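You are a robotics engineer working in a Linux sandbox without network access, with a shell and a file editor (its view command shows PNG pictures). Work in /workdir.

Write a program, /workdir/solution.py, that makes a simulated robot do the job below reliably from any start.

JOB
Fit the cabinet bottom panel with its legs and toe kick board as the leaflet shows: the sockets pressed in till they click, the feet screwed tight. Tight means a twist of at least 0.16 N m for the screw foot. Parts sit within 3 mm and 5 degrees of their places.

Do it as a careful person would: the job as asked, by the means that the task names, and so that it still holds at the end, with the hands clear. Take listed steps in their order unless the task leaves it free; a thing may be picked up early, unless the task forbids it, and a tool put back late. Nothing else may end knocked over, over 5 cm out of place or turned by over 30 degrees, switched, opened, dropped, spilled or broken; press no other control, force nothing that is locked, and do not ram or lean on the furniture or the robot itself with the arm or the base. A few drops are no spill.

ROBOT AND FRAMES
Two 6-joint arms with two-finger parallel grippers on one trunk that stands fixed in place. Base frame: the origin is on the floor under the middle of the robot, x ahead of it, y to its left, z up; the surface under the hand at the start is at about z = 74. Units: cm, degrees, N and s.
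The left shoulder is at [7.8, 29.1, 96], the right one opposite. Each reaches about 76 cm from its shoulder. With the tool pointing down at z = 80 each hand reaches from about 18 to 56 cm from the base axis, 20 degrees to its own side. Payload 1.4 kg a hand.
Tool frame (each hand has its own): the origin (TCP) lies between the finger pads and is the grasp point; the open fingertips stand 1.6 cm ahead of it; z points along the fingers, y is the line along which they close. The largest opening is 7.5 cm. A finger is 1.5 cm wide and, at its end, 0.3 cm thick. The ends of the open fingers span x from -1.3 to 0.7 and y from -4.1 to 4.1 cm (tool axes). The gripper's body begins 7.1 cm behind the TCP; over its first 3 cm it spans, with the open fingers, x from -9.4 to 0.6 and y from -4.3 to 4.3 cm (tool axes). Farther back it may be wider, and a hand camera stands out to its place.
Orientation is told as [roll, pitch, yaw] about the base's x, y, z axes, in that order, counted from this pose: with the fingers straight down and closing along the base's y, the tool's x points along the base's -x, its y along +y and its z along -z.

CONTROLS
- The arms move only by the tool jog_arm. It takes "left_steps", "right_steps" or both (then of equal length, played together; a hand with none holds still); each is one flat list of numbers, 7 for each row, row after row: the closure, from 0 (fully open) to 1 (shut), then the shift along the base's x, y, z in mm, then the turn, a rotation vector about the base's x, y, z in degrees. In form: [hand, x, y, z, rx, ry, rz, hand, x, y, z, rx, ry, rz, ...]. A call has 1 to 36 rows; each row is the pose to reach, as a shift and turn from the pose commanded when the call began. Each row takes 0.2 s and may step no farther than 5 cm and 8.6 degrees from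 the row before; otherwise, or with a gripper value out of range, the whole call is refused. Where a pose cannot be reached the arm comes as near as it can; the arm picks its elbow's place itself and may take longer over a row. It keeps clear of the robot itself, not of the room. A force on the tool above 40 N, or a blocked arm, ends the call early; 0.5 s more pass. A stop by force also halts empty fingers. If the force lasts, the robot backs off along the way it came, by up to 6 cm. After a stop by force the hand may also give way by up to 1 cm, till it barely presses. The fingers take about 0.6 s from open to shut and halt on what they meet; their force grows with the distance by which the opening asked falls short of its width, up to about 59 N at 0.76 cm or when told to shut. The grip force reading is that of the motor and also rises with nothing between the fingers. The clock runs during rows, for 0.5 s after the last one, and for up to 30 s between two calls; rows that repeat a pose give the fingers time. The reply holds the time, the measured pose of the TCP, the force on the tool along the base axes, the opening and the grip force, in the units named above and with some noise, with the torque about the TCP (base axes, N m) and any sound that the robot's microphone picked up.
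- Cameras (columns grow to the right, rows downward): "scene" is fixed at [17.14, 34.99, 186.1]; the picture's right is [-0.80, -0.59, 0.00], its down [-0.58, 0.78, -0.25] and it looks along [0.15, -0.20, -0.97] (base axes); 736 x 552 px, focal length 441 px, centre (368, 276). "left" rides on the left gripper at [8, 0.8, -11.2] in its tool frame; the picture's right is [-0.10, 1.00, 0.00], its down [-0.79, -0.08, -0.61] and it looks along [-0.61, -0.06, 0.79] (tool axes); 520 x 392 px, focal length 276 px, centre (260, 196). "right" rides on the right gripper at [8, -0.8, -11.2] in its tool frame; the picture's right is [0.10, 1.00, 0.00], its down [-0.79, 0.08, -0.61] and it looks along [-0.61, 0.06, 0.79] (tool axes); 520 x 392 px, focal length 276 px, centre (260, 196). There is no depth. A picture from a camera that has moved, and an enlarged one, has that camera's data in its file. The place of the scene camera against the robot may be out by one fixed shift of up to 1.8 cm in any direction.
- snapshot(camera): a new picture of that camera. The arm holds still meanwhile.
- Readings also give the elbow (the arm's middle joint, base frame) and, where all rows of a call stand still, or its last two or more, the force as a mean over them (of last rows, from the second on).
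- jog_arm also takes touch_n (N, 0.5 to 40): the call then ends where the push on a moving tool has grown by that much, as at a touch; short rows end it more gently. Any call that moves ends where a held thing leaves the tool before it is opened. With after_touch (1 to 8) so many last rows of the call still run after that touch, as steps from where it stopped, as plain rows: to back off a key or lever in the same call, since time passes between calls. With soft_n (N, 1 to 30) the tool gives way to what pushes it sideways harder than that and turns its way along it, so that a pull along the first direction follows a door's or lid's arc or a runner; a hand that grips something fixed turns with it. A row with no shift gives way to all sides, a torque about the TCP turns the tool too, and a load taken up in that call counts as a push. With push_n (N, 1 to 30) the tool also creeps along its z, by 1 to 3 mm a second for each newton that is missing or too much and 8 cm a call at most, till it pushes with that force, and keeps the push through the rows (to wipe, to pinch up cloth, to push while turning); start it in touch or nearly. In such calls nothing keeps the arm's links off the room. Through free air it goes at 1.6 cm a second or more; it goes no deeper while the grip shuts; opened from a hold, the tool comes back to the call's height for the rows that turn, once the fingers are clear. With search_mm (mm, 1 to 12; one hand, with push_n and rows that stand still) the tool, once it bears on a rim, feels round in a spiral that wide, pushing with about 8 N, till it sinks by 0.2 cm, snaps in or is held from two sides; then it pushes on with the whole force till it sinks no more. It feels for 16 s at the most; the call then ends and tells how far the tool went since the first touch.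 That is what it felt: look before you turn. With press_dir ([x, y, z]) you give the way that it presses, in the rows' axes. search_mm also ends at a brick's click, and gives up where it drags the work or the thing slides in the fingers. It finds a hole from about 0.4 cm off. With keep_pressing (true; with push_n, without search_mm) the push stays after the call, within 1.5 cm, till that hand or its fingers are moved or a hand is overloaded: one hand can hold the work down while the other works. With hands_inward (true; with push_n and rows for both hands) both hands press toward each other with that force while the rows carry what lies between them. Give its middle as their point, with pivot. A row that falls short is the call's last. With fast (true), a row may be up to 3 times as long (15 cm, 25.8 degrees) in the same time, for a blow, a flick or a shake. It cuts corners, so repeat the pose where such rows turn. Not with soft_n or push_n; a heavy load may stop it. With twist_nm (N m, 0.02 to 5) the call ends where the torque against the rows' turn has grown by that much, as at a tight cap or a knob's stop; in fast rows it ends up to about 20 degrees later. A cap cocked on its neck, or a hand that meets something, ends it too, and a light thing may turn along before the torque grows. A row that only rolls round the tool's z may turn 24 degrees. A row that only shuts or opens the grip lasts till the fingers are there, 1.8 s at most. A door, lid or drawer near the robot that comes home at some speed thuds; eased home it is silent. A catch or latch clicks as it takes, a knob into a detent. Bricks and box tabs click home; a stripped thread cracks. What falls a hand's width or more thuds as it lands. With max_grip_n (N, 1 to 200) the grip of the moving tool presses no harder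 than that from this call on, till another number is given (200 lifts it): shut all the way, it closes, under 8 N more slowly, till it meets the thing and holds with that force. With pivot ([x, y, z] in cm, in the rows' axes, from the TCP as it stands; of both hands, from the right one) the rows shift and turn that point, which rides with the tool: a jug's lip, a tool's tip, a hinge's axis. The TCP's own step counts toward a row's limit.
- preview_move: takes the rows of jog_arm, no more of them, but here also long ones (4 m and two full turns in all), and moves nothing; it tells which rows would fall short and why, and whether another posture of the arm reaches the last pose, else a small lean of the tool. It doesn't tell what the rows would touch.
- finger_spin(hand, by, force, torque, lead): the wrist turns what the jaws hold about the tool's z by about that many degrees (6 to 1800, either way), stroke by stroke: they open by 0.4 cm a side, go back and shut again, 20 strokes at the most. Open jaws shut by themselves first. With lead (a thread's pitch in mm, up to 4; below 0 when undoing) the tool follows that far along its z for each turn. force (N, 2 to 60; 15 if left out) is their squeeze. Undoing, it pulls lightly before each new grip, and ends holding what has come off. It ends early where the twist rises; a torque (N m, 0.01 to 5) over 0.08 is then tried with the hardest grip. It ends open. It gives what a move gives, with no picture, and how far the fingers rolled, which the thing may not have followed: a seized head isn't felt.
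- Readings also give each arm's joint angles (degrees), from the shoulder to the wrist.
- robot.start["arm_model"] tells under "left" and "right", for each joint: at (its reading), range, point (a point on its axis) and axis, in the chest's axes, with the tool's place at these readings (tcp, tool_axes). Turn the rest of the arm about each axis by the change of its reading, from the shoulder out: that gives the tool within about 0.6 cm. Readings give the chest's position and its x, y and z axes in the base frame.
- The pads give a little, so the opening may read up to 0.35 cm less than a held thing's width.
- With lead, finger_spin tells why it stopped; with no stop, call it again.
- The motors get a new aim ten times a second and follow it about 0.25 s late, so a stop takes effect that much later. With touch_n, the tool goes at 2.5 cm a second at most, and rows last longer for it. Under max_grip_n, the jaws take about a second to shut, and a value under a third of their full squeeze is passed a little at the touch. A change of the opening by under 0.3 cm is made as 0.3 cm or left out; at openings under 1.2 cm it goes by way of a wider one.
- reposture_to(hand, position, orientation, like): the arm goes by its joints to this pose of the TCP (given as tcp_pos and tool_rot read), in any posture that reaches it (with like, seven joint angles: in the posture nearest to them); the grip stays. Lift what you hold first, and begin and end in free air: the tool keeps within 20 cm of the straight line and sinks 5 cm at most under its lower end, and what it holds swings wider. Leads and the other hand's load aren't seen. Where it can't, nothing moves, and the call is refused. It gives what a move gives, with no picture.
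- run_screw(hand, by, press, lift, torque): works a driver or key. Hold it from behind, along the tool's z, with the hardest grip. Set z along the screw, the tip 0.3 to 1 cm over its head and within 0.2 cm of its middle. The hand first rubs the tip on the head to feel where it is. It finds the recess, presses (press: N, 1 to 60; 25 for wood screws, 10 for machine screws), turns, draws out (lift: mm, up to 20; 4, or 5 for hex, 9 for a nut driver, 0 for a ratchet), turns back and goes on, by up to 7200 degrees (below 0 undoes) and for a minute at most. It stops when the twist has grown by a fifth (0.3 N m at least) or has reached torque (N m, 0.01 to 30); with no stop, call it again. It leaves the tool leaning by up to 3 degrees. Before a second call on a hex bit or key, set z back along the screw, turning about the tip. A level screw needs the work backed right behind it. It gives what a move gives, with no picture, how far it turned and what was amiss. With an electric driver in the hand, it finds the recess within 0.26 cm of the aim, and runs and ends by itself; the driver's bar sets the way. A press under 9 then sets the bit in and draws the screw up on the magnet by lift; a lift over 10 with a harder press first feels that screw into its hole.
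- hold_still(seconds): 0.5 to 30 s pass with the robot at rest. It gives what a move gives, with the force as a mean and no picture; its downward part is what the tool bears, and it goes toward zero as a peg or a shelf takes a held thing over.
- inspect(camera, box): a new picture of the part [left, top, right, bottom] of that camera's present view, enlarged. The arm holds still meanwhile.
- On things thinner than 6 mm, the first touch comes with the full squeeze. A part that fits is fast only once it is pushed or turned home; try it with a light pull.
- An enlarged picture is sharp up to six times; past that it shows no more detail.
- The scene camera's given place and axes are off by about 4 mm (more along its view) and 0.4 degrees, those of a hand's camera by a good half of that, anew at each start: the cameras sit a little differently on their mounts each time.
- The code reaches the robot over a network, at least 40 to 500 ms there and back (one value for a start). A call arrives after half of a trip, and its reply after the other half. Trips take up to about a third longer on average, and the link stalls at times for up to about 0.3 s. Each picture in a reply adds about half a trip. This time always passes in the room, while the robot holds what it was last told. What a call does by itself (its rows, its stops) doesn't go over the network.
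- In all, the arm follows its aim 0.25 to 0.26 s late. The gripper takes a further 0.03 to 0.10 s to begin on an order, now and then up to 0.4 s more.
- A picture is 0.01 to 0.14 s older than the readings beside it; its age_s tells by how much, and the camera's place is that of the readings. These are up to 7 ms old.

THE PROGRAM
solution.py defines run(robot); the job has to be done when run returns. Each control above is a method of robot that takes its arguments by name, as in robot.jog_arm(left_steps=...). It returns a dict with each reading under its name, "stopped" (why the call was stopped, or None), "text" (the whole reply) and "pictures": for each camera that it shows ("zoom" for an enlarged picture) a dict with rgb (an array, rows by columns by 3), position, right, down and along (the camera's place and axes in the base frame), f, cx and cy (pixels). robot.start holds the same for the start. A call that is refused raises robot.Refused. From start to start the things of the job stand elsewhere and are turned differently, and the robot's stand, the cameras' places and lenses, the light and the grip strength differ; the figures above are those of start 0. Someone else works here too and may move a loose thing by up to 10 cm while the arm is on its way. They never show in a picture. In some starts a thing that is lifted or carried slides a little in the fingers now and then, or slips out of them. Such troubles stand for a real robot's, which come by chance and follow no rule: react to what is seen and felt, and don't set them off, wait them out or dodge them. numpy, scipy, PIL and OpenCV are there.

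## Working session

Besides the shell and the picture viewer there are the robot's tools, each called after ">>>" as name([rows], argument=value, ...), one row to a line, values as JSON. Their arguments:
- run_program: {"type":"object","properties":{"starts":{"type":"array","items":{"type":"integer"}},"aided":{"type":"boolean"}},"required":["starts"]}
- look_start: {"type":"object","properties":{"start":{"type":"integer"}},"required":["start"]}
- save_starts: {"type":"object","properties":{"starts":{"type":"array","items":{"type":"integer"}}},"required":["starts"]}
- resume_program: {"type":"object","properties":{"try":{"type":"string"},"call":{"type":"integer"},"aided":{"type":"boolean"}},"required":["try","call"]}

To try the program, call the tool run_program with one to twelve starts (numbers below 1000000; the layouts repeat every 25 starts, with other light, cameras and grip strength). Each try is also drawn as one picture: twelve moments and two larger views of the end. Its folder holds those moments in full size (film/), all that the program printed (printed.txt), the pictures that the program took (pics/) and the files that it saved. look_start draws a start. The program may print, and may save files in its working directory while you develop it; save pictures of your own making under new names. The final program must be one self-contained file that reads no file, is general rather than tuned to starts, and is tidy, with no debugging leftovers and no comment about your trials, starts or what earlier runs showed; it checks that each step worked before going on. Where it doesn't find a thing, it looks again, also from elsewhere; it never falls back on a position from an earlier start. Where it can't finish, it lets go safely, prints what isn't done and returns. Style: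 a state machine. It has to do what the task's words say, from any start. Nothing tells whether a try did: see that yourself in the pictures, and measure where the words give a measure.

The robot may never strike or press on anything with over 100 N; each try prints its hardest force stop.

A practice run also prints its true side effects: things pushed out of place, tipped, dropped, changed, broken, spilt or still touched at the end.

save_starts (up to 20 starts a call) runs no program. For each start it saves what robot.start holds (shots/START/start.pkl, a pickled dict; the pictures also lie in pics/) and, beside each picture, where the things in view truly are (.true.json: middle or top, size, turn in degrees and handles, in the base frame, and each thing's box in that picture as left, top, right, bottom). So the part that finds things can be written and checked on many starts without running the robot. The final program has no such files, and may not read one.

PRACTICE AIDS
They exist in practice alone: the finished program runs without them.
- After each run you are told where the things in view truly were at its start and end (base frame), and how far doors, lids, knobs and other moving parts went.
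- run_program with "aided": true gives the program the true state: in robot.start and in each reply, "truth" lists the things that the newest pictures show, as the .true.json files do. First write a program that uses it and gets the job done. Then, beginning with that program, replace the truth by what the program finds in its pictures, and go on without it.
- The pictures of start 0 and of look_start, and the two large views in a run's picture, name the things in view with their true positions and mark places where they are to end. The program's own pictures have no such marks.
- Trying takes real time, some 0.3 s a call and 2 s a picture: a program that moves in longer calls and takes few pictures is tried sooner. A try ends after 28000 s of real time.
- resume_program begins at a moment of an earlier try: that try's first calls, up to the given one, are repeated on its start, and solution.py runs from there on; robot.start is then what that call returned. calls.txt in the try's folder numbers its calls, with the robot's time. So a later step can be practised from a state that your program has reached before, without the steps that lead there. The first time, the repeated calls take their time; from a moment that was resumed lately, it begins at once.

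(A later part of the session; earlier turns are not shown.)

>>> run_program(starts=[103,105,107,108,109,110,111,115,116,118], aided=true)

```text
start 103: the program ran to its end; ended at 1663 s after 825 calls; force stops 0; side effects: none; picture: runs/031_start103/film.png
truly, at the start (base frame, cm): plinth leg middle [61.3, -6.7, 77.8], turned -5.0 degrees; plinth leg middle [27.2, -19.5, 77.8], turned 73.0 degrees; plinth leg middle [48.1, -32.6, 75.9], turned 42.0 degrees; plinth leg middle [62.2, -33.4, 75.5], turned 38.0 degrees; kick clip middle [36.5, 40.2, 74.8], turned -39.0 degrees; kick clip middle [34.3, 26.5, 74.8], turned 15.0 degrees; toe kick board middle [45.6, -47.2, 78.8], turned -14.0 degrees; leg socket middle [47.1, 36.1, 76.6], turned -88.0 degrees; screw foot middle [29.5, -5.7, 75.6], turned -96.0 degrees; leg socket middle [57.9, 45.3, 75.8], turned -100.0 degrees; screw foot middle [31.1, -33.1, 75.6], turned -154.0 degrees; leg socket middle [45.5, 47.9, 75.8], turned 100.0 degrees; screw foot middle [41.1, -17.2, 75.8], turned -90.0 degrees; leg socket middle [65.7, 39.0, 75.8], turned -70.0 degrees; screw foot middle [41.1, -25.2, 75.8], turned -90.0 degrees; leg holder middle [45.0, -21.2, 74.9], turned -90.0 degrees
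truly, at the end (base frame, cm): plinth leg middle [50.9, -5.2, 80.6], turned -2.0 degrees; plinth leg middle [51.3, 15.7, 80.6], turned 88.0 degrees; plinth leg middle [39.4, 15.9, 80.6], turned 89.0 degrees; plinth leg middle [39.1, -5.0, 80.6], turned -1.0 degrees; kick clip middle [38.2, 15.9, 79.2], turned -90.0 degrees; kick clip middle [37.8, -5.0, 79.2], turned -90.0 degrees; toe kick board middle [34.6, 5.5, 80.6], turned -91.0 degrees; leg socket middle [50.9, -5.2, 76.6], turned -91.0 degrees; screw foot middle [51.3, 15.7, 84.5], turned 30.0 degrees; leg socket middle [39.5, 15.9, 76.6], turned -91.0 degrees; screw foot middle [50.9, -5.2, 84.5], turned -154.0 degrees; leg socket middle [51.3, 15.7, 76.6], turned 89.0 degrees; screw foot middle [39.4, 15.9, 84.5], turned -123.0 degrees; leg socket middle [39.1, -5.0, 76.6], turned -91.0 degrees; screw foot middle [39.1, -5.0, 84.5], turned -58.0 degrees
All parts are fitted.

start 105: the program ran to its end; ended at 2002 s after 994 calls; force stops 0; side effects: none; picture: runs/031_start105/film.png
truly, at the start (base frame, cm): plinth leg middle [52.8, -46.0, 77.8], turned 118.0 degrees; plinth leg middle [66.1, -24.5, 77.8], turned 84.0 degrees; plinth leg middle [34.5, -23.5, 77.8], turned -106.0 degrees; plinth leg middle [69.1, -6.7, 77.8], turned 157.0 degrees; kick clip middle [67.7, 19.6, 74.8], turned 139.0 degrees; kick clip middle [34.9, 12.7, 74.8], turned -23.0 degrees; toe kick board middle [58.0, -53.5, 79.4], turned 8.0 degrees; leg socket middle [50.6, 21.2, 76.6], turned -92.0 degrees; screw foot middle [32.5, -29.4, 75.6], turned -4.0 degrees; leg socket middle [50.2, 12.6, 76.6], turned -92.0 degrees; screw foot middle [38.3, -40.2, 75.8], turned -90.0 degrees;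 leg socket middle [38.9, 24.3, 75.8], turned 95.0 degrees; screw foot middle [34.1, -16.9, 75.6], turned -83.0 degrees; leg socket middle [68.2, 0.4, 75.8], turned 1.0 degrees; screw foot middle [71.2, -38.0, 75.6], turned 87.0 degrees; leg holder middle [50.0, -36.2, 74.9], turned -90.0 degrees
truly, at the end (base frame, cm): plinth leg middle [44.9, -20.5, 80.6], turned -89.0 degrees; plinth leg middle [56.7, -20.5, 80.6], turned 89.0 degrees; plinth leg middle [56.9, 0.5, 80.6], turned -90.0 degrees; plinth leg middle [45.0, 0.6, 80.6], turned 180.0 degrees; kick clip middle [43.8, 0.6, 79.2], turned -91.0 degrees; kick clip middle [43.8, -20.4, 79.2], turned -91.0 degrees; toe kick board middle [40.4, -9.8, 80.6], turned -90.0 degrees; leg socket middle [45.1, 0.6, 76.6], turned -90.0 degrees; screw foot middle [44.9, -20.5, 84.5], turned -15.0 degrees; leg socket middle [56.7, -20.5, 76.6], turned -90.0 degrees; screw foot middle [56.7, -20.5, 84.5], turned -34.0 degrees; leg socket middle [56.9, 0.5, 76.6], turned 90.0 degrees; screw foot middle [56.9, 0.5, 84.5], turned -109.0 degrees; leg socket middle [44.9, -20.5, 76.6], turned 90.0 degrees; screw foot middle [45.0, 0.6, 84.5], turned 84.0 degrees
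All parts are fitted.

start 107: the program ran to its end; ended at 1734 s after 798 calls; force stops 0; side effects: none; picture: runs/031_start107/film.png
truly, at the start (base frame, cm): plinth leg middle [39.6, -25.3, 75.5], turned 93.0 degrees; plinth leg middle [57.2, 8.3, 77.8], turned -27.0 degrees; plinth leg middle [59.4, -25.0, 75.5], turned 45.0 degrees; plinth leg middle [58.1, -4.7, 77.8], turned -142.0 degrees; kick clip middle [22.5, 41.8, 74.8], turned -1.0 degrees; kick clip middle [29.6, 33.7, 74.8], turned -170.0 degrees; toe kick board middle [38.9, -31.8, 79.4], turned 0.0 degrees; leg socket middle [43.0, 55.4, 75.8], turned 126.0 degrees; screw foot middle [24.3, -12.9, 75.7], turned -62.0 degrees; leg socket middle [64.0, 44.3, 75.8], turned -112.0 degrees; screw foot middle [41.9, -42.4, 75.6], turned -111.0 degrees; leg socket middle [58.4, 35.8, 75.8], turned -50.0 degrees; screw foot middle [36.1, -12.2, 75.8], turned -90.0 degrees; leg socket middle [23.7, 19.7, 75.8], turned -136.0 degrees; screw foot middle [36.1, -20.2, 75.8], turned -90.0 degrees; leg holder middle [40.0, -16.2, 74.9], turned -90.0 degrees
truly, at the end (base frame, cm): plinth leg middle [34.9, -0.3, 80.6], turned 180.0 degrees; plinth leg middle [46.8, 20.5, 80.6], turned 0.0 degrees; plinth leg middle [35.1, 20.7, 80.6], turned -90.0 degrees; plinth leg middle [46.7, -0.5, 80.6], turned 179.0 degrees; kick clip middle [33.6, -0.4, 79.2], turned -89.0 degrees; kick clip middle [33.8, 20.7, 79.2], turned -88.0 degrees; toe kick board middle [30.3, 10.1, 80.6], turned -91.0 degrees; leg socket middle [46.6, -0.4, 76.6], turned 89.0 degrees; screw foot middle [46.8, 20.5, 84.5], turned -28.0 degrees; leg socket middle [34.8, -0.3, 76.6], turned 89.0 degrees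; screw foot middle [46.7, -0.5, 84.5], turned -88.0 degrees; leg socket middle [35.1, 20.7, 76.6], turned -91.0 degrees; screw foot middle [35.1, 20.7, 84.5], turned -90.0 degrees; leg socket middle [46.9, 20.6, 76.6], turned -91.0 degrees; screw foot middle [34.9, -0.3, 84.5], turned -39.0 degrees
All parts are fitted.

start 108: the program ran to its end; ended at 274 s after 143 calls; force stops 0; side effects: none; picture: runs/031_start108/film.png
truly, at the start (base frame, cm): plinth leg middle [66.2, 0.9, 77.8], turned -130.0 degrees; plinth leg middle [29.3, 22.3, 77.8], turned 29.0 degrees; plinth leg middle [59.8, -4.7, 77.8], turned -14.0 degrees; plinth leg middle [63.9, 7.7, 77.8], turned -163.0 degrees; kick clip middle [32.8, 49.1, 74.8], turned -72.0 degrees; kick clip middle [35.2, 63.3, 74.8], turned 81.0 degrees; toe kick board middle [42.7, -23.4, 79.4], turned -9.0 degrees; leg socket middle [56.0, 60.9, 75.8], turned 175.0 degrees; screw foot middle [30.1, -3.5, 75.8], turned -90.0 degrees; leg socket middle [47.0, 41.3, 76.6], turned -88.0 degrees; screw foot middle [30.2, -11.5, 75.8], turned -90.0 degrees; leg socket middle [54.8, 50.1, 76.6], turned -88.0 degrees; screw foot middle [28.7, 4.3, 75.6], turned -84.0 degrees; leg socket middle [62.5, 30.7, 75.8], turned 136.0 degrees; screw foot middle [38.0, -11.4, 75.8], turned -90.0 degrees; cabinet bottom panel middle [44.9, 20.0, 74.9], turned -90.0 degrees
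truly, at the end (base frame, cm): plinth leg middle [66.2, 0.9, 77.8], turned -130.0 degrees; plinth leg middle [52.0, 30.5, 80.7], turned -1.0 degrees; plinth leg middle [59.8, -4.7, 77.8], turned -14.0 degrees; plinth leg middle [63.9, 7.7, 77.8], turned -163.0 degrees; kick clip middle [32.8, 49.1, 74.8], turned -72.0 degrees; kick clip middle [35.2, 63.3, 74.8], turned 81.0 degrees; toe kick board middle [42.7, -23.4, 79.4], turned -9.0 degrees; leg socket middle [40.0, 9.6, 76.6], turned 89.0 degrees; screw foot middle [30.1, -3.5, 75.8], turned -90.0 degrees; leg socket middle [52.0, 30.4, 76.7], turned -91.0 degrees; screw foot middle [30.2, -11.5, 75.8], turned -90.0 degrees; leg socket middle [51.8, 9.4, 76.6], turned -91.0 degrees; screw foot middle [28.7, 4.3, 75.6], turned -84.0 degrees; leg socket middle [40.2, 30.6, 76.6], turned 89.0 degrees; screw foot middle [38.0, -11.4, 75.8], turned -90.0 degrees
Not done: leg at station 2
Not done: leg at station 3
Not done: leg at station 4
Not done: clip at station 3
Not done: clip at station 4
Not done: foot at station 1
Not done: foot at station 2
Not done: foot at station 3
Not done: foot at station 4
Not done: board
Gave up: it takes too many tries

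start 109: the program ran to its end; ended at 1520 s after 809 calls; force stops 0; side effects: none; picture: runs/031_start109/film.png
truly, at the start (base frame, cm): plinth leg middle [57.8, -0.4, 77.8], turned 69.0 degrees; plinth leg middle [61.7, -17.7, 77.8], turned -42.0 degrees; plinth leg middle [36.0, -42.7, 77.8], turned -33.0 degrees; plinth leg middle [59.0, -10.2, 77.8], turned 22.0 degrees; kick clip middle [27.7, 41.8, 74.8], turned -104.0 degrees; kick clip middle [23.5, 33.6, 74.8], turned -127.0 degrees; toe kick board middle [37.7, -31.4, 79.4], turned -6.0 degrees; leg socket middle [49.4, 51.1, 75.8], turned 75.0 degrees; screw foot middle [24.5, -4.0, 75.6], turned 4.0 degrees; leg socket middle [22.7, 17.2, 75.8], turned -133.0 degrees; screw foot middle [20.5, -17.4, 75.6], turned 56.0 degrees; leg socket middle [51.2, 40.5, 76.6], turned -94.0 degrees; screw foot middle [36.1, -12.2, 75.8], turned -90.0 degrees; leg socket middle [30.5, 50.9, 75.8], turned -176.0 degrees; screw foot middle [36.1, -20.2, 75.8], turned -90.0 degrees; leg holder middle [40.0, -16.2, 74.9], turned -90.0 degrees
truly, at the end (base frame, cm): plinth leg middle [46.7, 20.4, 80.6], turned 89.0 degrees; plinth leg middle [34.8, -0.6, 80.6], turned -90.0 degrees; plinth leg middle [46.6, -0.6, 80.6], turned 1.0 degrees; kick clip middle [33.7, 20.5, 79.2], turned -89.0 degrees; kick clip middle [33.6, -0.6, 79.2], turned -91.0 degrees; toe kick board middle [30.3, 10.1, 80.6], turned -90.0 degrees; leg socket middle [46.6, -0.6, 76.6], turned 90.0 degrees; screw foot middle [46.6, -0.6, 84.5], turned -49.0 degrees; leg socket middle [34.8, -0.6, 76.6], turned -90.0 degrees; screw foot middle [34.8, -0.6, 84.5], turned -139.0 degrees; leg socket middle [46.7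, 20.4, 76.6], turned -90.0 degrees; screw foot middle [46.7, 20.4, 84.5], turned -91.0 degrees; leg socket middle [34.9, 20.5, 76.6], turned 90.0 degrees; screw foot middle [34.9, 20.5, 84.5], turned -89.0 degrees; board holder middle [37.5, -32.4, 75.2], turned 174.0 degrees
All parts are fitted.

start 110: the program ran to its end; ended at 1520 s after 766 calls; force stops 0; side effects: none; picture: runs/031_start110/film.png
truly, at the start (base frame, cm): plinth leg middle [41.8, -42.7, 77.8], turned -9.0 degrees; plinth leg middle [69.6, -23.7, 77.8], turned 1.0 degrees; plinth leg middle [61.5, 6.4, 77.8], turned 38.0 degrees; plinth leg middle [61.0, -1.4, 77.8], turned 155.0 degrees; kick clip middle [40.2, 54.4, 74.8], turned 154.0 degrees; kick clip middle [30.0, 36.1, 74.8], turned 169.0 degrees; toe kick board middle [51.7, -30.1, 79.4], turned 0.0 degrees; leg socket middle [42.1, 30.4, 75.8], turned 175.0 degrees; screw foot middle [62.4, -11.8, 75.6], turned 85.0 degrees; leg socket middle [50.8, 32.5, 76.6], turned -95.0 degrees; screw foot middle [28.1, 6.6, 75.6], turned 5.0 degrees; leg socket middle [59.5, 40.4, 76.6], turned -95.0 degrees; screw foot middle [39.8, -11.9, 75.8], turned -85.0 degrees; leg socket middle [55.2, 54.1, 75.8], turned 5.0 degrees; screw foot middle [40.5, -19.9, 75.8], turned -85.0 degrees; leg holder middle [44.0, -15.5, 74.9], turned -85.0 degrees
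truly, at the end (base frame, cm): plinth leg middle [51.3, -0.8, 80.6], turned 0.0 degrees; plinth leg middle [39.5, -0.6, 80.6], turned 90.0 degrees; plinth leg middle [51.6, 20.2, 80.6], turned 0.0 degrees; plinth leg middle [39.8, 20.3, 80.6], turned 180.0 degrees; kick clip middle [38.4, -0.7, 79.2], turned -89.0 degrees; kick clip middle [38.6, 20.3, 79.2], turned -89.0 degrees; toe kick board middle [35.1, 9.8, 80.6], turned -91.0 degrees; leg socket middle [51.3, -0.8, 76.6], turned 89.0 degrees; screw foot middle [39.8, 20.3, 84.5], turned 93.0 degrees; leg socket middle [51.6, 20.2, 76.6], turned -91.0 degrees; screw foot middle [51.6, 20.2, 84.5], turned 66.0 degrees; leg socket middle [39.8, 20.4, 76.6], turned -91.0 degrees; screw foot middle [51.3, -0.8, 84.5], turned -169.0 degrees; leg socket middle [39.5, -0.6, 76.6], turned -91.0 degrees; screw foot middle [39.5, -0.6, 84.5], turned -84.0 degrees
All parts are fitted.

start 111: the program ran to its end; ended at 1648 s after 765 calls; force stops 0; side effects: none; picture: runs/031_start111/film.png
truly, at the start (base frame, cm): plinth leg middle [23.4, 15.3, 77.8], turned 44.0 degrees; plinth leg middle [32.5, -27.6, 77.8], turned 160.0 degrees; plinth leg middle [60.5, 3.6, 77.8], turned 18.0 degrees; plinth leg middle [59.3, -7.1, 77.8], turned 149.0 degrees; kick clip middle [30.1, 60.0, 74.8], turned 67.0 degrees; kick clip middle [43.2, 62.5, 74.8], turned -85.0 degrees; toe kick board middle [44.1, -21.0, 79.4], turned -2.0 degrees; leg socket middle [30.4, 48.4, 75.8], turned -106.0 degrees; screw foot middle [20.4, -2.0, 75.6], turned -121.0 degrees; leg socket middle [40.9, 41.6, 76.6], turned -87.0 degrees; screw foot middle [23.3, -11.6, 75.6], turned 17.0 degrees; leg socket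 middle [31.8, 40.0, 75.8], turned 18.0 degrees; screw foot middle [36.1, -2.2, 75.8], turned -90.0 degrees; leg socket middle [67.1, 40.0, 75.8], turned 161.0 degrees; screw foot middle [36.1, -10.2, 75.8], turned -90.0 degrees; leg holder middle [40.0, -6.2, 74.9], turned -90.0 degrees
truly, at the end (base frame, cm): plinth leg middle [46.4, 30.1, 80.6], turned 90.0 degrees; plinth leg middle [46.4, 9.1, 80.6], turned 89.0 degrees; plinth leg middle [34.5, 30.1, 80.6], turned 0.0 degrees; plinth leg middle [34.5, 9.1, 80.6], turned 180.0 degrees; kick clip middle [33.3, 9.2, 79.2], turned -90.0 degrees; kick clip middle [33.3, 30.1, 79.2], turned -91.0 degrees; toe kick board middle [30.0, 19.7, 80.6], turned -90.0 degrees; leg socket middle [46.4, 9.1, 76.6], turned -90.0 degrees; screw foot middle [34.5, 9.1, 84.5], turned 88.0 degrees; leg socket middle [46.4, 30.1, 76.6], turned -90.0 degrees; screw foot middle [34.5, 30.1, 84.5], turned -104.0 degrees; leg socket middle [34.6, 30.1, 76.6], turned 90.0 degrees; screw foot middle [46.4, 30.1, 84.5], turned -83.0 degrees; leg socket middle [34.6, 9.1, 76.6], turned 90.0 degrees; screw foot middle [46.4, 9.1, 84.5], turned -70.0 degrees
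All parts are fitted.

start 115: the program ran to its end; ended at 1397 s after 782 calls; force stops 0; side effects: none; picture: runs/031_start115/film.png
truly, at the start (base frame, cm): plinth leg middle [46.5, -7.9, 78.0], turned -95.0 degrees; plinth leg middle [34.6, -32.3, 77.8], turned -177.0 degrees; plinth leg middle [61.1, 14.2, 77.8], turned -85.0 degrees; plinth leg middle [67.4, -21.5, 77.8], turned 17.0 degrees; kick clip middle [36.5, 47.1, 74.8], turned -100.0 degrees; kick clip middle [32.6, 35.8, 74.8], turned -112.0 degrees; toe kick board middle [43.3, -25.0, 79.4], turned 1.0 degrees; leg socket middle [44.7, 56.4, 75.8], turned 167.0 degrees; screw foot middle [28.8, 1.7, 75.6], turned -158.0 degrees; leg socket middle [29.5, 24.6, 75.8], turned -84.0 degrees; screw foot middle [30.3, -14.6, 75.8], turned -95.0 degrees; leg socket middle [62.1, 56.7, 75.8], turned -83.0 degrees; screw foot middle [64.1, 3.8, 75.6], turned 135.0 degrees; leg socket middle [64.0, 23.7, 75.8], turned 26.0 degrees; screw foot middle [38.1, -15.2, 75.8], turned -95.0 degrees; leg holder middle [42.3, -11.5, 74.9], turned -95.0 degrees
truly, at the end (base frame, cm): plinth leg middle [51.5, 25.5, 80.6], turned -92.0 degrees; plinth leg middle [39.7, 25.4, 80.6], turned -180.0 degrees; plinth leg middle [51.5, 4.5, 80.6], turned -90.0 degrees; plinth leg middle [39.7, 4.5, 80.6], turned 90.0 degrees; kick clip middle [38.5, 4.4, 79.2], turned -87.0 degrees; kick clip middle [38.5, 25.4, 79.2], turned -88.0 degrees; toe kick board middle [35.1, 14.7, 80.6], turned -90.0 degrees; leg socket middle [51.5, 25.5, 76.6], turned 90.0 degrees; screw foot middle [51.5, 25.5, 84.5], turned -66.0 degrees; leg socket middle [51.5, 4.5, 76.6], turned -90.0 degrees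; screw foot middle [51.5, 4.5, 84.5], turned -67.0 degrees; leg socket middle [39.7, 4.5, 76.6], turned -90.0 degrees; screw foot middle [39.7, 4.5, 84.5], turned 140.0 degrees; leg socket middle [39.7, 25.4, 76.6], turned 90.0 degrees; screw foot middle [39.7, 25.4, 84.5], turned -100.0 degrees
All parts are fitted.

start 116: the program ran to its end; ended at 1525 s after 781 calls; force stops 0; side effects: none; picture: runs/031_start116/film.png
truly, at the start (base frame, cm): plinth leg middle [50.4, -9.4, 78.0], turned -89.0 degrees; plinth leg middle [33.8, -33.8, 77.8], turned 58.0 degrees; plinth leg middle [61.1, 2.2, 77.8], turned -163.0 degrees; plinth leg middle [65.4, -10.8, 77.8], turned -96.0 degrees; kick clip middle [32.5, 50.4, 74.8], turned 113.0 degrees; kick clip middle [32.8, 38.2, 74.8], turned -62.0 degrees; toe kick board middle [43.7, -25.5, 79.4], turned 2.0 degrees; leg socket middle [63.8, 24.9, 75.8], turned -106.0 degrees; screw foot middle [60.9, 9.6, 75.6], turned -143.0 degrees; leg socket middle [45.9, 42.2, 76.6], turned -80.0 degrees; screw foot middle [26.0, -10.8, 75.6], turned 155.0 degrees; leg socket middle [63.0, 38.8, 75.8], turned 146.0 degrees; screw foot middle [26.8, 7.6, 75.6], turned 88.0 degrees; leg socket middle [53.8, 43.5, 76.6], turned -80.0 degrees; screw foot middle [42.7, -17.5, 75.8], turned -89.0 degrees; cabinet bottom panel middle [44.9, 15.0, 74.9], turned -90.0 degrees
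truly, at the end (base frame, cm): plinth leg middle [51.7, 25.1, 80.6], turned -93.0 degrees; plinth leg middle [51.2, 4.2, 80.6], turned 0.0 degrees; plinth leg middle [39.8, 25.4, 80.6], turned 179.0 degrees; plinth leg middle [39.4, 4.4, 80.6], turned -91.0 degrees; kick clip middle [38.2, 4.4, 79.2], turned -92.0 degrees; kick clip middle [38.6, 25.4, 79.2], turned -92.0 degrees; toe kick board middle [35.0, 15.1, 80.6], turned -91.0 degrees; leg socket middle [39.4, 4.4, 76.6], turned -91.0 degrees; screw foot middle [39.4, 4.4, 84.5], turned -178.0 degrees; leg socket middle [51.7, 25.1, 76.6], turned -91.0 degrees; screw foot middle [51.7, 25.1, 84.5], turned -148.0 degrees; leg socket middle [39.9, 25.4, 76.6], turned 89.0 degrees; screw foot middle [51.2, 4.2, 84.5], turned 149.0 degrees; leg socket middle [51.2, 4.2, 76.6], turned -91.0 degrees; screw foot middle [39.8, 25.4, 84.5], turned -93.0 degrees
All parts are fitted.

start 118: the program ran to its end; ended at 1587 s after 784 calls; force stops 0; side effects: none; picture: runs/031_start118/film.png
truly, at the start (base frame, cm): plinth leg middle [48.9, -17.2, 78.0], turned -90.0 degrees; plinth leg middle [48.8, -48.0, 77.8], turned 84.0 degrees; plinth leg middle [73.0, -16.6, 77.8], turned 50.0 degrees; plinth leg middle [65.1, -24.9, 77.8], turned 34.0 degrees; kick clip middle [44.6, 46.3, 74.8], turned -110.0 degrees; kick clip middle [29.8, 12.8, 74.8], turned -176.0 degrees; toe kick board middle [42.1, -35.1, 79.4], turned -10.0 degrees; leg socket middle [64.6, 38.2, 75.8], turned 108.0 degrees; screw foot middle [28.7, -18.3, 75.6], turned -71.0 degrees; leg socket middle [37.1, 29.2, 75.8], turned 157.0 degrees; screw foot middle [64.4, -16.0, 75.6], turned 159.0 degrees;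 leg socket middle [35.1, 37.4, 75.8], turned 93.0 degrees; screw foot middle [27.1, -3.3, 75.6], turned 121.0 degrees; leg socket middle [55.1, 49.8, 75.8], turned 38.0 degrees; screw foot middle [41.1, -25.2, 75.8], turned -90.0 degrees; cabinet bottom panel middle [44.9, 5.0, 74.9], turned -90.0 degrees
truly, at the end (base frame, cm): plinth leg middle [50.9, -5.6, 80.6], turned -91.0 degrees; plinth leg middle [51.0, 15.4, 80.6], turned 90.0 degrees; plinth leg middle [39.1, -5.5, 80.6], turned 1.0 degrees; plinth leg middle [39.2, 15.5, 80.6], turned 91.0 degrees; kick clip middle [38.0, 15.5, 79.2], turned -93.0 degrees; kick clip middle [37.9, -5.5, 79.2], turned -93.0 degrees; toe kick board middle [34.5, 5.1, 80.6], turned -90.0 degrees; leg socket middle [39.2, 15.5, 76.6], turned 90.0 degrees; screw foot middle [50.9, -5.6, 84.5], turned -40.0 degrees; leg socket middle [50.9, -5.6, 76.6], turned 90.0 degrees; screw foot middle [39.1, -5.5, 84.5], turned 159.0 degrees; leg socket middle [51.0, 15.4, 76.6], turned 90.0 degrees; screw foot middle [51.0, 15.4, 84.5], turned -159.0 degrees; leg socket middle [39.1, -5.5, 76.6], turned 90.0 degrees; screw foot middle [39.2, 15.5, 84.5], turned 27.0 degrees
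All parts are fitted.
```

```bash
cd /workdir; grep -n "" runs/031_start108/out.txt | sed -n '/14[0-3] /p' | head -24 | cut -c1-220; for d in runs/031_*; do echo $d; grep 'HANG [0-9]\|TRUED\|VERIFY \[\|SABOT' $d/out.txt | sed 's/| f .*//; s/ 3\.4 / /g; s/  */ /g' | cut -c1-170; done
```

```text
243:[141 241] == VERIFY ('leg', 0)
244:[142 241]   panel [-0.04 -0.13  0.07  0.08 -0.06 -0.25] 1.00 0.14 0.37
245:[142 241]   verify 0.85 0.57 [50.61 30.68 80.6 ] TRUE [52.0, 30.5, 80.7] yaw -1.0 tilt 1 panel [44.8, 20.0] -91.0
246:[142 241] == CHOOSE ('leg', 1)
247:[142 241]   move leg [58.37 -3.71 77.48] lean 1 False right (3.0, (-0.5, 0.1), 6.0, 0) tilt 37 cost 1.9 True [50.36  9.69 76.8 ]
248:[142 241] == READ_TENON ('leg', 1)
249:[142 241] == CHOOSE ('leg', 1)
250:[142 241]   move leg [58.37 -3.71 77.48] lean 1 False right (3.0, (-0.5, 0.1), 6.0, 0) tilt 37 cost 1.9 True [50.36  9.69 76.8 ]
251:[142 241] == READ_TENON ('leg', 1)
252:[142 241] == CHOOSE ('leg', 1)
253:[142 241]   move leg [58.37 -3.71 77.48] lean 1 False right (3.0, (-0.5, 0.1), 6.0, 0) tilt 37 cost 1.9 True [50.36  9.69 76.8 ]
254:[142 241] == READ_TENON ('leg', 1)
255:[142 241] == CHOOSE ('leg', 1)
256:[142 241]   move leg [58.37 -3.71 77.48] lean 1 False right (3.0, (-0.5, 0.1), 6.0, 0) tilt 37 cost 1.9 True [50.36  9.69 76.8 ]
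257:[142 241] == READ_TENON ('leg', 1)
258:[142 241] == CHOOSE ('leg', 1)
259:[142 241]   move leg [58.37 -3.71 77.48] lean 1 False right (3.0, (-0.5, 0.1), 6.0, 0) tilt 37 cost 1.9 True [50.36  9.69 76.8 ]
260:[142 241] == READ_TENON ('leg', 1)
261:[142 241] == CHOOSE ('leg', 1)
262:[142 241]   move leg [58.37 -3.71 77.48] lean 1 False right (3.0, (-0.5, 0.1), 6.0, 0) tilt 37 cost 1.9 True [50.36  9.69 76.8 ]
263:[142 241] == READ_TENON ('leg', 1)
264:[142 241] == CHOOSE ('leg', 1)
265:[142 241]   move leg [58.37 -3.71 77.48] lean 1 False right (3.0, (-0.5, 0.1), 6.0, 0) tilt 37 cost 1.9 True [50.36  9.69 76.8 ]
266:[142 241] == READ_TENON ('leg', 1)
runs/031_start103
[753 1563] HANG 0 [ 0.46 -0.07 0.01] TRUE B -9.4 -0.5 4.8 /0 | c -6.0 -10.7 /8 | c -6.0 10.3 /7 
[757 1566] TRUED [0.02 0.07 0.15] [ 0.03 -0.06 0.03] TRUE B -9.2 0.0 4.9 /0 | c -5.8 -10.5 /2 | c -5.9 10.5 /1 
[763 1576] VERIFY [ 0.08 -0.05 -0.01 0.01 -0.15 -0.04] [1.59 1.3 ] TRUE B -9.3 -0.1 4.8 /0 | c -5.9 -10.5 /2 | c -5.9 10.5 /1 
[782 1605] SABOTAGE 2.66
[791 1616] HANG 0 [ 1.62 -0.42 1.11] TRUE B -9.7 -1.6 5.9 /0 tilt 1 | c -6.0 -10.8 3.5 /11 tilt 8 | c -6.0 10.2 3.5 /11 tilt 8 
[815 1648] HANG 1 [-0.1 -0.03 0.04] TRUE B -9.4 -0.2 4.8 /0 | c -6.0 -10.5 /1 | c -6.0 10.4 /0 
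[819 1652] TRUED [ 0.03 -0.09 0.08] [ 0.05 0.01 -0.03] TRUE B -9.4 -0.1 4.9 /0 | c -6.0 -10.5 /1 | c -6.0 10.4 /1 
[825 1662] VERIFY [-0.09 -0.04 -0.01 0.02 -0.06 -0.21] [ 1.31 -0.05] TRUE B -9.4 -0.1 4.8 /0 | c -6.0 -10.5 /1 | c -6.0 10.4 /1 
runs/031_start105
[904 1877] HANG 0 [ 0.34 -0.1 -0.04] TRUE B -9.3 -0.2 4.8 /0 | c -6.0 -10.5 /3 | c -5.9 10.5 /5 
[912 1886] TRUED [ 0.08 -0.03 0.12] [-0.03 0.03 -0.04] TRUE B -9.2 0.2 4.9 /0 | c -5.9 -10.4 /-3 | c -5.9 10.6 /0 
[918 1896] VERIFY [ 0.07 0.1 -0.01 0.14 -0.04 0.64] [-2.03 -2.13] TRUE B -9.2 0.2 4.8 /0 | c -5.9 -10.4 /-3 | c -5.9 10.6 /0 
[937 1925] SABOTAGE -0.1
[946 1935] HANG 0 [-1.23 -0.06 0.04] TRUE B -9.3 1.4 4.8 /0 | c -6.0 -10.5 /0 | c -5.9 10.6 /1 
[950 1939] TRUED [ 0.04 -0.01 0.03] [-0.06 0.19 -0.02] TRUE B -9.2 0.2 4.8 /0 | c -5.9 -10.9 /18 | c -5.8 10.2 /19 
[956 1948] VERIFY [ 0.12 0.04 -0.01 0.14 -0.04 0.43] [19.13 18.06] TRUE B -9.2 0.2 4.8 /0 | c -5.9 -10.9 /18 | c -5.8 10.2 /19 
[984 1988] HANG 0 [ 0.14 -0.14 0.02] TRUE B -9.4 0.0 4.8 /0 | c -6.0 -10.5 /0 | c -5.9 10.6 /2 
[988 1992] TRUED [ 0.06 -0. 0.08] [ 0.05 -0.02 0.16] TRUE B -9.3 0.2 4.9 /0 | c -5.9 -10.4 /-1 | c -5.9 10.6 /-1 
[994 2001] VERIFY [-0.05 0.03 -0.01 0.12 0.04 0.55] [-2.45 1.43] TRUE B -9.3 0.2 4.8 /0 | c -5.9 -10.4 /-1 | c -5.9 10.6 /-1 
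runs/031_start107
[725 1628] HANG 0 [0.04 0.01 0.05] TRUE B -9.3 -0.1 4.8 /1 | c -5.9 -10.6 /3 | c -6.1 10.4 /2 
[729 1632] TRUED [-0.03 0.02 0.04] [0.03 0.1 0.06] TRUE B -9.3 -0.2 4.8 /1 | c -5.8 -10.5 /2 | c -6.1 10.5 /1 
[735 1642] VERIFY [ 0.02 0.16 -0.01 -0.04 -0.22 0.14] [0.81 1.57] TRUE B -9.3 -0.2 4.8 /1 | c -5.8 -10.5 /2 | c -6.1 10.5 /2 
[754 1673] SABOTAGE 2.66
[763 1685] HANG 0 [ 1.73 -0.56 1.08] TRUE B -9.9 -2.0 5.8 /0 tilt 1 | c -5.9 -10.9 3.5 /19 tilt 8 | c -6.1 10.0 3.5 /18 tilt 9 
[786 1716] HANG 1 [-0.15 -0.11 -0.02] TRUE B -9.4 0.1 4.8 /0 tilt 1 | c -5.9 -10.4 /-3 | c -6.1 10.6 /-2 
[792 1723] TRUED [-0.05 0.09 0.12] [-0.11 -0.19 0.2 ] TRUE B -9.3 -0.3 4.9 /1 | c -5.8 -10.6 /3 | c -6.0 10.4 /4 
[798 1734] VERIFY [-0.09 0.12 -0.01 -0.02 -0.07 0.09] [1.7 1.85] TRUE B -9.4 -0.2 4.8 /0 | c -5.9 -10.6 /2 | c -6.1 10.5 /3 
runs/031_start108
runs/031_start109
[717 1402] HANG 0 [ 0.4 -0.17 -0.02] TRUE B -9.4 -0.3 4.8 /0 | c -6.1 -10.6 /5 | c -5.9 10.4 /6 
[721 1405] TRUED [0.04 0.04 0.11] [ 0.02 -0.06 -0.07] TRUE B -9.3 0.0 5.0 /0 | c -6.1 -10.5 /0 | c -5.9 10.6 /0 
[727 1414] VERIFY [-0.05 -0.13 -0.01 -0.03 0.02 -0.21] [1.06 0.34] TRUE B -9.4 -0.1 4.8 /-1 | c -6.1 -10.5 /1 | c -5.9 10.5 /2 
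[747 1443] SABOTAGE -0.1
[756 1452] HANG 0 [-0.93 -0.14 0.04] TRUE B -9.4 0.9 4.9 /0 | c -5.8 -11.2 /31 | c -5.7 9.9 /32 
[764 1460] TRUED [0.1 0.02 0.1 ] [-0.13 -0.13 -0.11] TRUE B -9.3 -0.1 4.9 /0 tilt 1 | c -5.8 -11.2 /31 | c -5.7 9.9 /32 
[770 1469] VERIFY [-0.08 -0.06 -0.01 -0.01 0.02 0.04] [31.48 30.82] TRUE B -9.3 0.0 4.8 /0 | c -5.8 -11.2 /31 | c -5.7 9.9 /32 
[799 1508] HANG 0 [ 0.28 -0.05 -0.01] TRUE B -9.3 -0.3 4.8 /0 | c -6.0 -10.6 /2 | c -5.9 10.5 /4 
[803 1511] TRUED [-0.01 -0.06 0.18] [ 0.15 -0.17 -0.02] TRUE B -9.2 0.0 5.0 /-1 | c -5.9 -10.5 /0 | c -5.8 10.6 /2 
[809 1520] VERIFY [ 0.03 0.1 -0.01 -0. 0.04 -0.23] [-3. -1.17] TRUE B -9.2 0.2 4.8 /0 | c -5.9 -10.5 /-1 | c -5.8 10.6 /1 
runs/031_start110
[672 1387] HANG 0 [ 0.11 -0.06 -0.03] TRUE B -9.4 -0.3 4.8 /0 | c -5.9 -10.6 /3 | c -6.0 10.4 /4 
[676 1392] TRUED [-0.05 -0.04 0.18] [-0.1 0.08 0.09] TRUE B -9.2 -0.2 5.0 /1 | c -5.8 -10.6 /3 | c -6.0 10.4 /3 
[682 1402] VERIFY [ 0.03 -0.02 -0.01 -0.1 0.21 0.67] [1.1 1.43] TRUE B -9.3 -0.2 4.8 /1 | c -5.8 -10.6 /2 | c -6.1 10.4 /2 
[701 1431] SABOTAGE -0.1
[710 1441] HANG 0 [-1.22 0.02 0. ] TRUE B -9.2 1.1 4.8 /1 | c -5.8 -10.6 /4 | c -6.0 10.4 /4 
[718 1450] TRUED [-0.02 0.08 0.17] [-0. -0.32 0.05] TRUE B -9.1 -0.3 5.0 /0 tilt 1 | c -5.6 -11.1 /23 | c -5.8 9.9 /22 
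[724 1460] VERIFY [-0. -0. -0.01 -0.13 0.23 -0.31] [21.53 21.97] TRUE B -9.3 -0.2 4.8 /0 | c -5.6 -11.0 /23 | c -5.8 9.9 /22 
[752 1501] HANG 0 [ 0.07 -0.09 0.02] TRUE B -9.3 -0.1 4.8 /0 | c -5.8 -10.5 /0 | c -6.0 10.5 /0 
[760 1510] TRUED [0.08 0.06 0.17] [-0.2 -0.15 0.03] TRUE B -9.1 -0.3 5.0 /0 | c -5.7 -10.6 /3 | c -5.9 10.4 /3 
[766 1520] VERIFY [-0. -0.01 -0.01 -0.1 0.29 -0.01] [1.66 1.47] TRUE B -9.2 -0.2 4.8 /0 | c -5.7 -10.6 /2 | c -5.9 10.4 /2 
runs/031_start111
[693 1534] HANG 0 [-0.04 -0.09 -0.04] TRUE B -9.4 0.0 4.8 /0 | c -6.0 -10.4 /0 | c -6.0 10.5 /-1 
[697 1539] TRUED [0.04 0.03 0.13] [-0.2 0.03 -0.08] TRUE B -9.3 0.0 5.0 /0 | c -6.0 -10.5 /0 | c -5.9 10.5 /0 
[703 1550] VERIFY [-0.14 0.04 -0.01 -0. 0.14 -0.02] [-0.33 -0.48] TRUE B -9.4 0.1 4.8 /0 | c -6.0 -10.4 /0 | c -6.0 10.5 /-1 
[722 1582] SABOTAGE 2.66
[731 1595] HANG 0 [ 1.52 -0.59 1.06] TRUE B -9.9 -1.5 5.9 /0 tilt 1 | c -6.0 -10.7 3.5 /12 tilt 8 | c -6.0 10.2 3.5 /10 tilt 8 
[755 1631] HANG 1 [ 0.07 -0.04 -0.04] TRUE B -9.4 -0.1 4.8 /0 | c -6.0 -10.5 /2 | c -6.0 10.5 /2 
[759 1636] TRUED [0.04 0.03 0.06] [-0.26 -0.12 -0.06] TRUE B -9.3 0.1 4.9 /0 | c -6.0 -10.4 /0 | c -6.0 10.5 /-1 
[765 1647] VERIFY [-0.02 0.11 -0.01 -0.02 -0.01 0.17] [-0.69 0.27] TRUE B -9.3 0.1 4.8 /0 | c -6.0 -10.4 /0 | c -6.0 10.5 /-1 
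runs/031_start115
[696 1294] HANG 0 [-0.06 -0.02 0. ] TRUE B -9.4 -0.1 4.9 /0 | c -6.0 -10.5 /1 | c -6.0 10.5 /0 
[700 1297] TRUED [ 0.03 -0.02 0.15] [0.02 0.01 0.14] TRUE B -9.2 -0.1 5.0 /0 | c -5.9 -10.5 /2 | c -5.9 10.5 /2 
[706 1306] VERIFY [ 0.03 -0.1 -0. -0.19 0.24 -0.11] [1.57 1.33] TRUE B -9.3 -0.1 4.8 /0 | c -5.9 -10.5 /2 | c -5.9 10.5 /2 
[725 1331] SABOTAGE -0.1
[734 1340] HANG 0 [-1.37 -0.16 0.03] TRUE B -9.5 1.2 4.8 /0 | c -5.9 -10.5 /3 | c -5.9 10.5 /2 
[738 1343] TRUED [-0.03 -0.07 0.12] [ 0.07 -0.07 0.17] TRUE B -9.3 -0.1 4.9 /-1 tilt 1 | c -5.7 -10.9 /23 | c -5.8 10.0 /21 
[744 1352] VERIFY [ 0.05 -0.08 -0. -0.17 0.21 -0.37] [21.36 22.5 ] TRUE B -9.3 -0.1 4.8 /0 | c -5.7 -10.9 /24 | c -5.8 10.0 /21 
[772 1385] HANG 0 [ 0.08 -0.08 0.05] TRUE B -9.4 -0.1 4.9 /0 | c -6.0 -10.4 /2 | c -6.0 10.5 /0 
[776 1388] TRUED [ 0.09 -0.07 0.1 ] [-0.13 0.09 0.07] TRUE B -9.3 -0.1 4.9 /0 | c -5.9 -10.5 /3 | c -5.9 10.5 /2 
[782 1397] VERIFY [ 0.04 -0.16 -0. -0.2 0.24 -0.19] [1.03 2.12] TRUE B -9.3 -0.2 4.8 /0 | c -5.9 -10.5 /3 | c -5.9 10.5 /2 
runs/031_start116
[694 1402] HANG 0 [ 0.1 -0.01 0.01] TRUE B -9.4 -0.2 4.8 /0 | c -6.1 -10.5 /1 | c -6.0 10.5 /1 
[698 1406] TRUED [-0.04 -0.03 0.07] [ 0.12 0.16 -0.17] TRUE B -9.4 0.0 4.9 /0 | c -6.0 -10.5 /0 | c -6.0 10.5 /1 
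[704 1416] VERIFY [-0.02 0.01 -0.01 0.01 0.13 -0.04] [-1.03 0.77] TRUE B -9.4 0.0 4.8 /0 | c -6.0 -10.5 /0 | c -6.0 10.5 /1 
[723 1444] SABOTAGE -0.1
[732 1454] HANG 0 [-1.39 -0.06 -0.05] TRUE B -9.4 1.4 4.8 /0 | c -6.0 -10.5 /1 | c -5.9 10.5 /0 
[736 1458] TRUED [-0.07 0.02 0.1 ] [0.07 0.05 0.17] TRUE B -9.4 0.1 4.9 /0 | c -5.9 -10.9 /19 | c -5.9 10.1 /19 
[742 1468] VERIFY [-0.08 0.08 -0.01 -0. 0.13 0.4 ] [18.9 18.91] TRUE B -9.5 0.1 4.8 /0 | c -5.9 -10.9 /19 | c -5.9 10.1 /19 
[771 1511] HANG 0 [ 0.17 -0.08 -0.02] TRUE B -9.5 -0.2 4.8 /0 | c -6.0 -10.6 /3 | c -6.0 10.5 /2 
[775 1515] TRUED [-0.07 -0.03 -0.01] [ 0.09 0.25 -0.12] TRUE B -9.4 0.1 4.8 /0 | c -6.0 -10.5 /-1 | c -6.0 10.5 /-1 
[781 1524] VERIFY [-0.03 0.12 -0.01 0.02 0.11 0.03] [ 0.44 -0.19] TRUE B -9.4 0.1 4.8 /0 | c -6.0 -10.5 /-1 | c -6.0 10.5 /-1 
runs/031_start118
[696 1462] HANG 0 [ 0.21 -0.1 -0.01] TRUE B -9.4 0.0 4.8 /0 | c -6.1 -10.4 /1 | c -5.9 10.6 /2 
[700 1466] TRUED [0.07 0.02 0.01] [-0.14 0.1 0.23] TRUE B -9.3 0.1 4.8 /0 | c -6.0 -10.4 /-1 | c -5.9 10.6 /0 
[706 1476] VERIFY [ 0.03 -0.02 -0.01 0.03 -0.03 0.09] [0.27 0.56] TRUE B -9.3 0.1 4.8 /0 | c -6.0 -10.4 /-1 | c -5.9 10.6 /0 
[725 1506] SABOTAGE -0.1
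[734 1516] HANG 0 [-1.59 -0.19 -0.03] TRUE B -9.5 1.8 4.8 /0 | c -6.1 -10.4 /-2 | c -5.9 10.7 /-2 
[740 1523] TRUED [-0.04 0.01 0.04] [-0.03 -0.02 0.13] TRUE B -9.4 0.1 4.8 /0 | c -6.0 -10.9 /19 | c -5.8 10.2 /20 
[746 1533] VERIFY [-0.03 0.02 -0.01 0.06 -0.07 0.22] [20.21 18.88] TRUE B -9.4 0.1 4.8 /0 | c -6.0 -10.9 /19 | c -5.8 10.2 /20 
[774 1572] HANG 0 [-0.1 -0.08 -0. ] TRUE B -9.3 0.3 4.8 /0 | c -6.1 -10.3 /-4 | c -5.9 10.7 /-4 
[778 1576] TRUED [-0.07 0.09 0.06] [-0.01 0. -0. ] TRUE B -9.3 0.2 4.9 /0 | c -6.0 -10.4 /-3 | c -5.9 10.6 /-3 
[784 1586] VERIFY [ 0. 0.08 -0.01 0.05 -0.05 0.05] [-2.35 -2.02] TRUE B -9.4 0.2 4.8 /0 | c -6.0 -10.4 /-3 | c -5.9 10.6 /-3 
```

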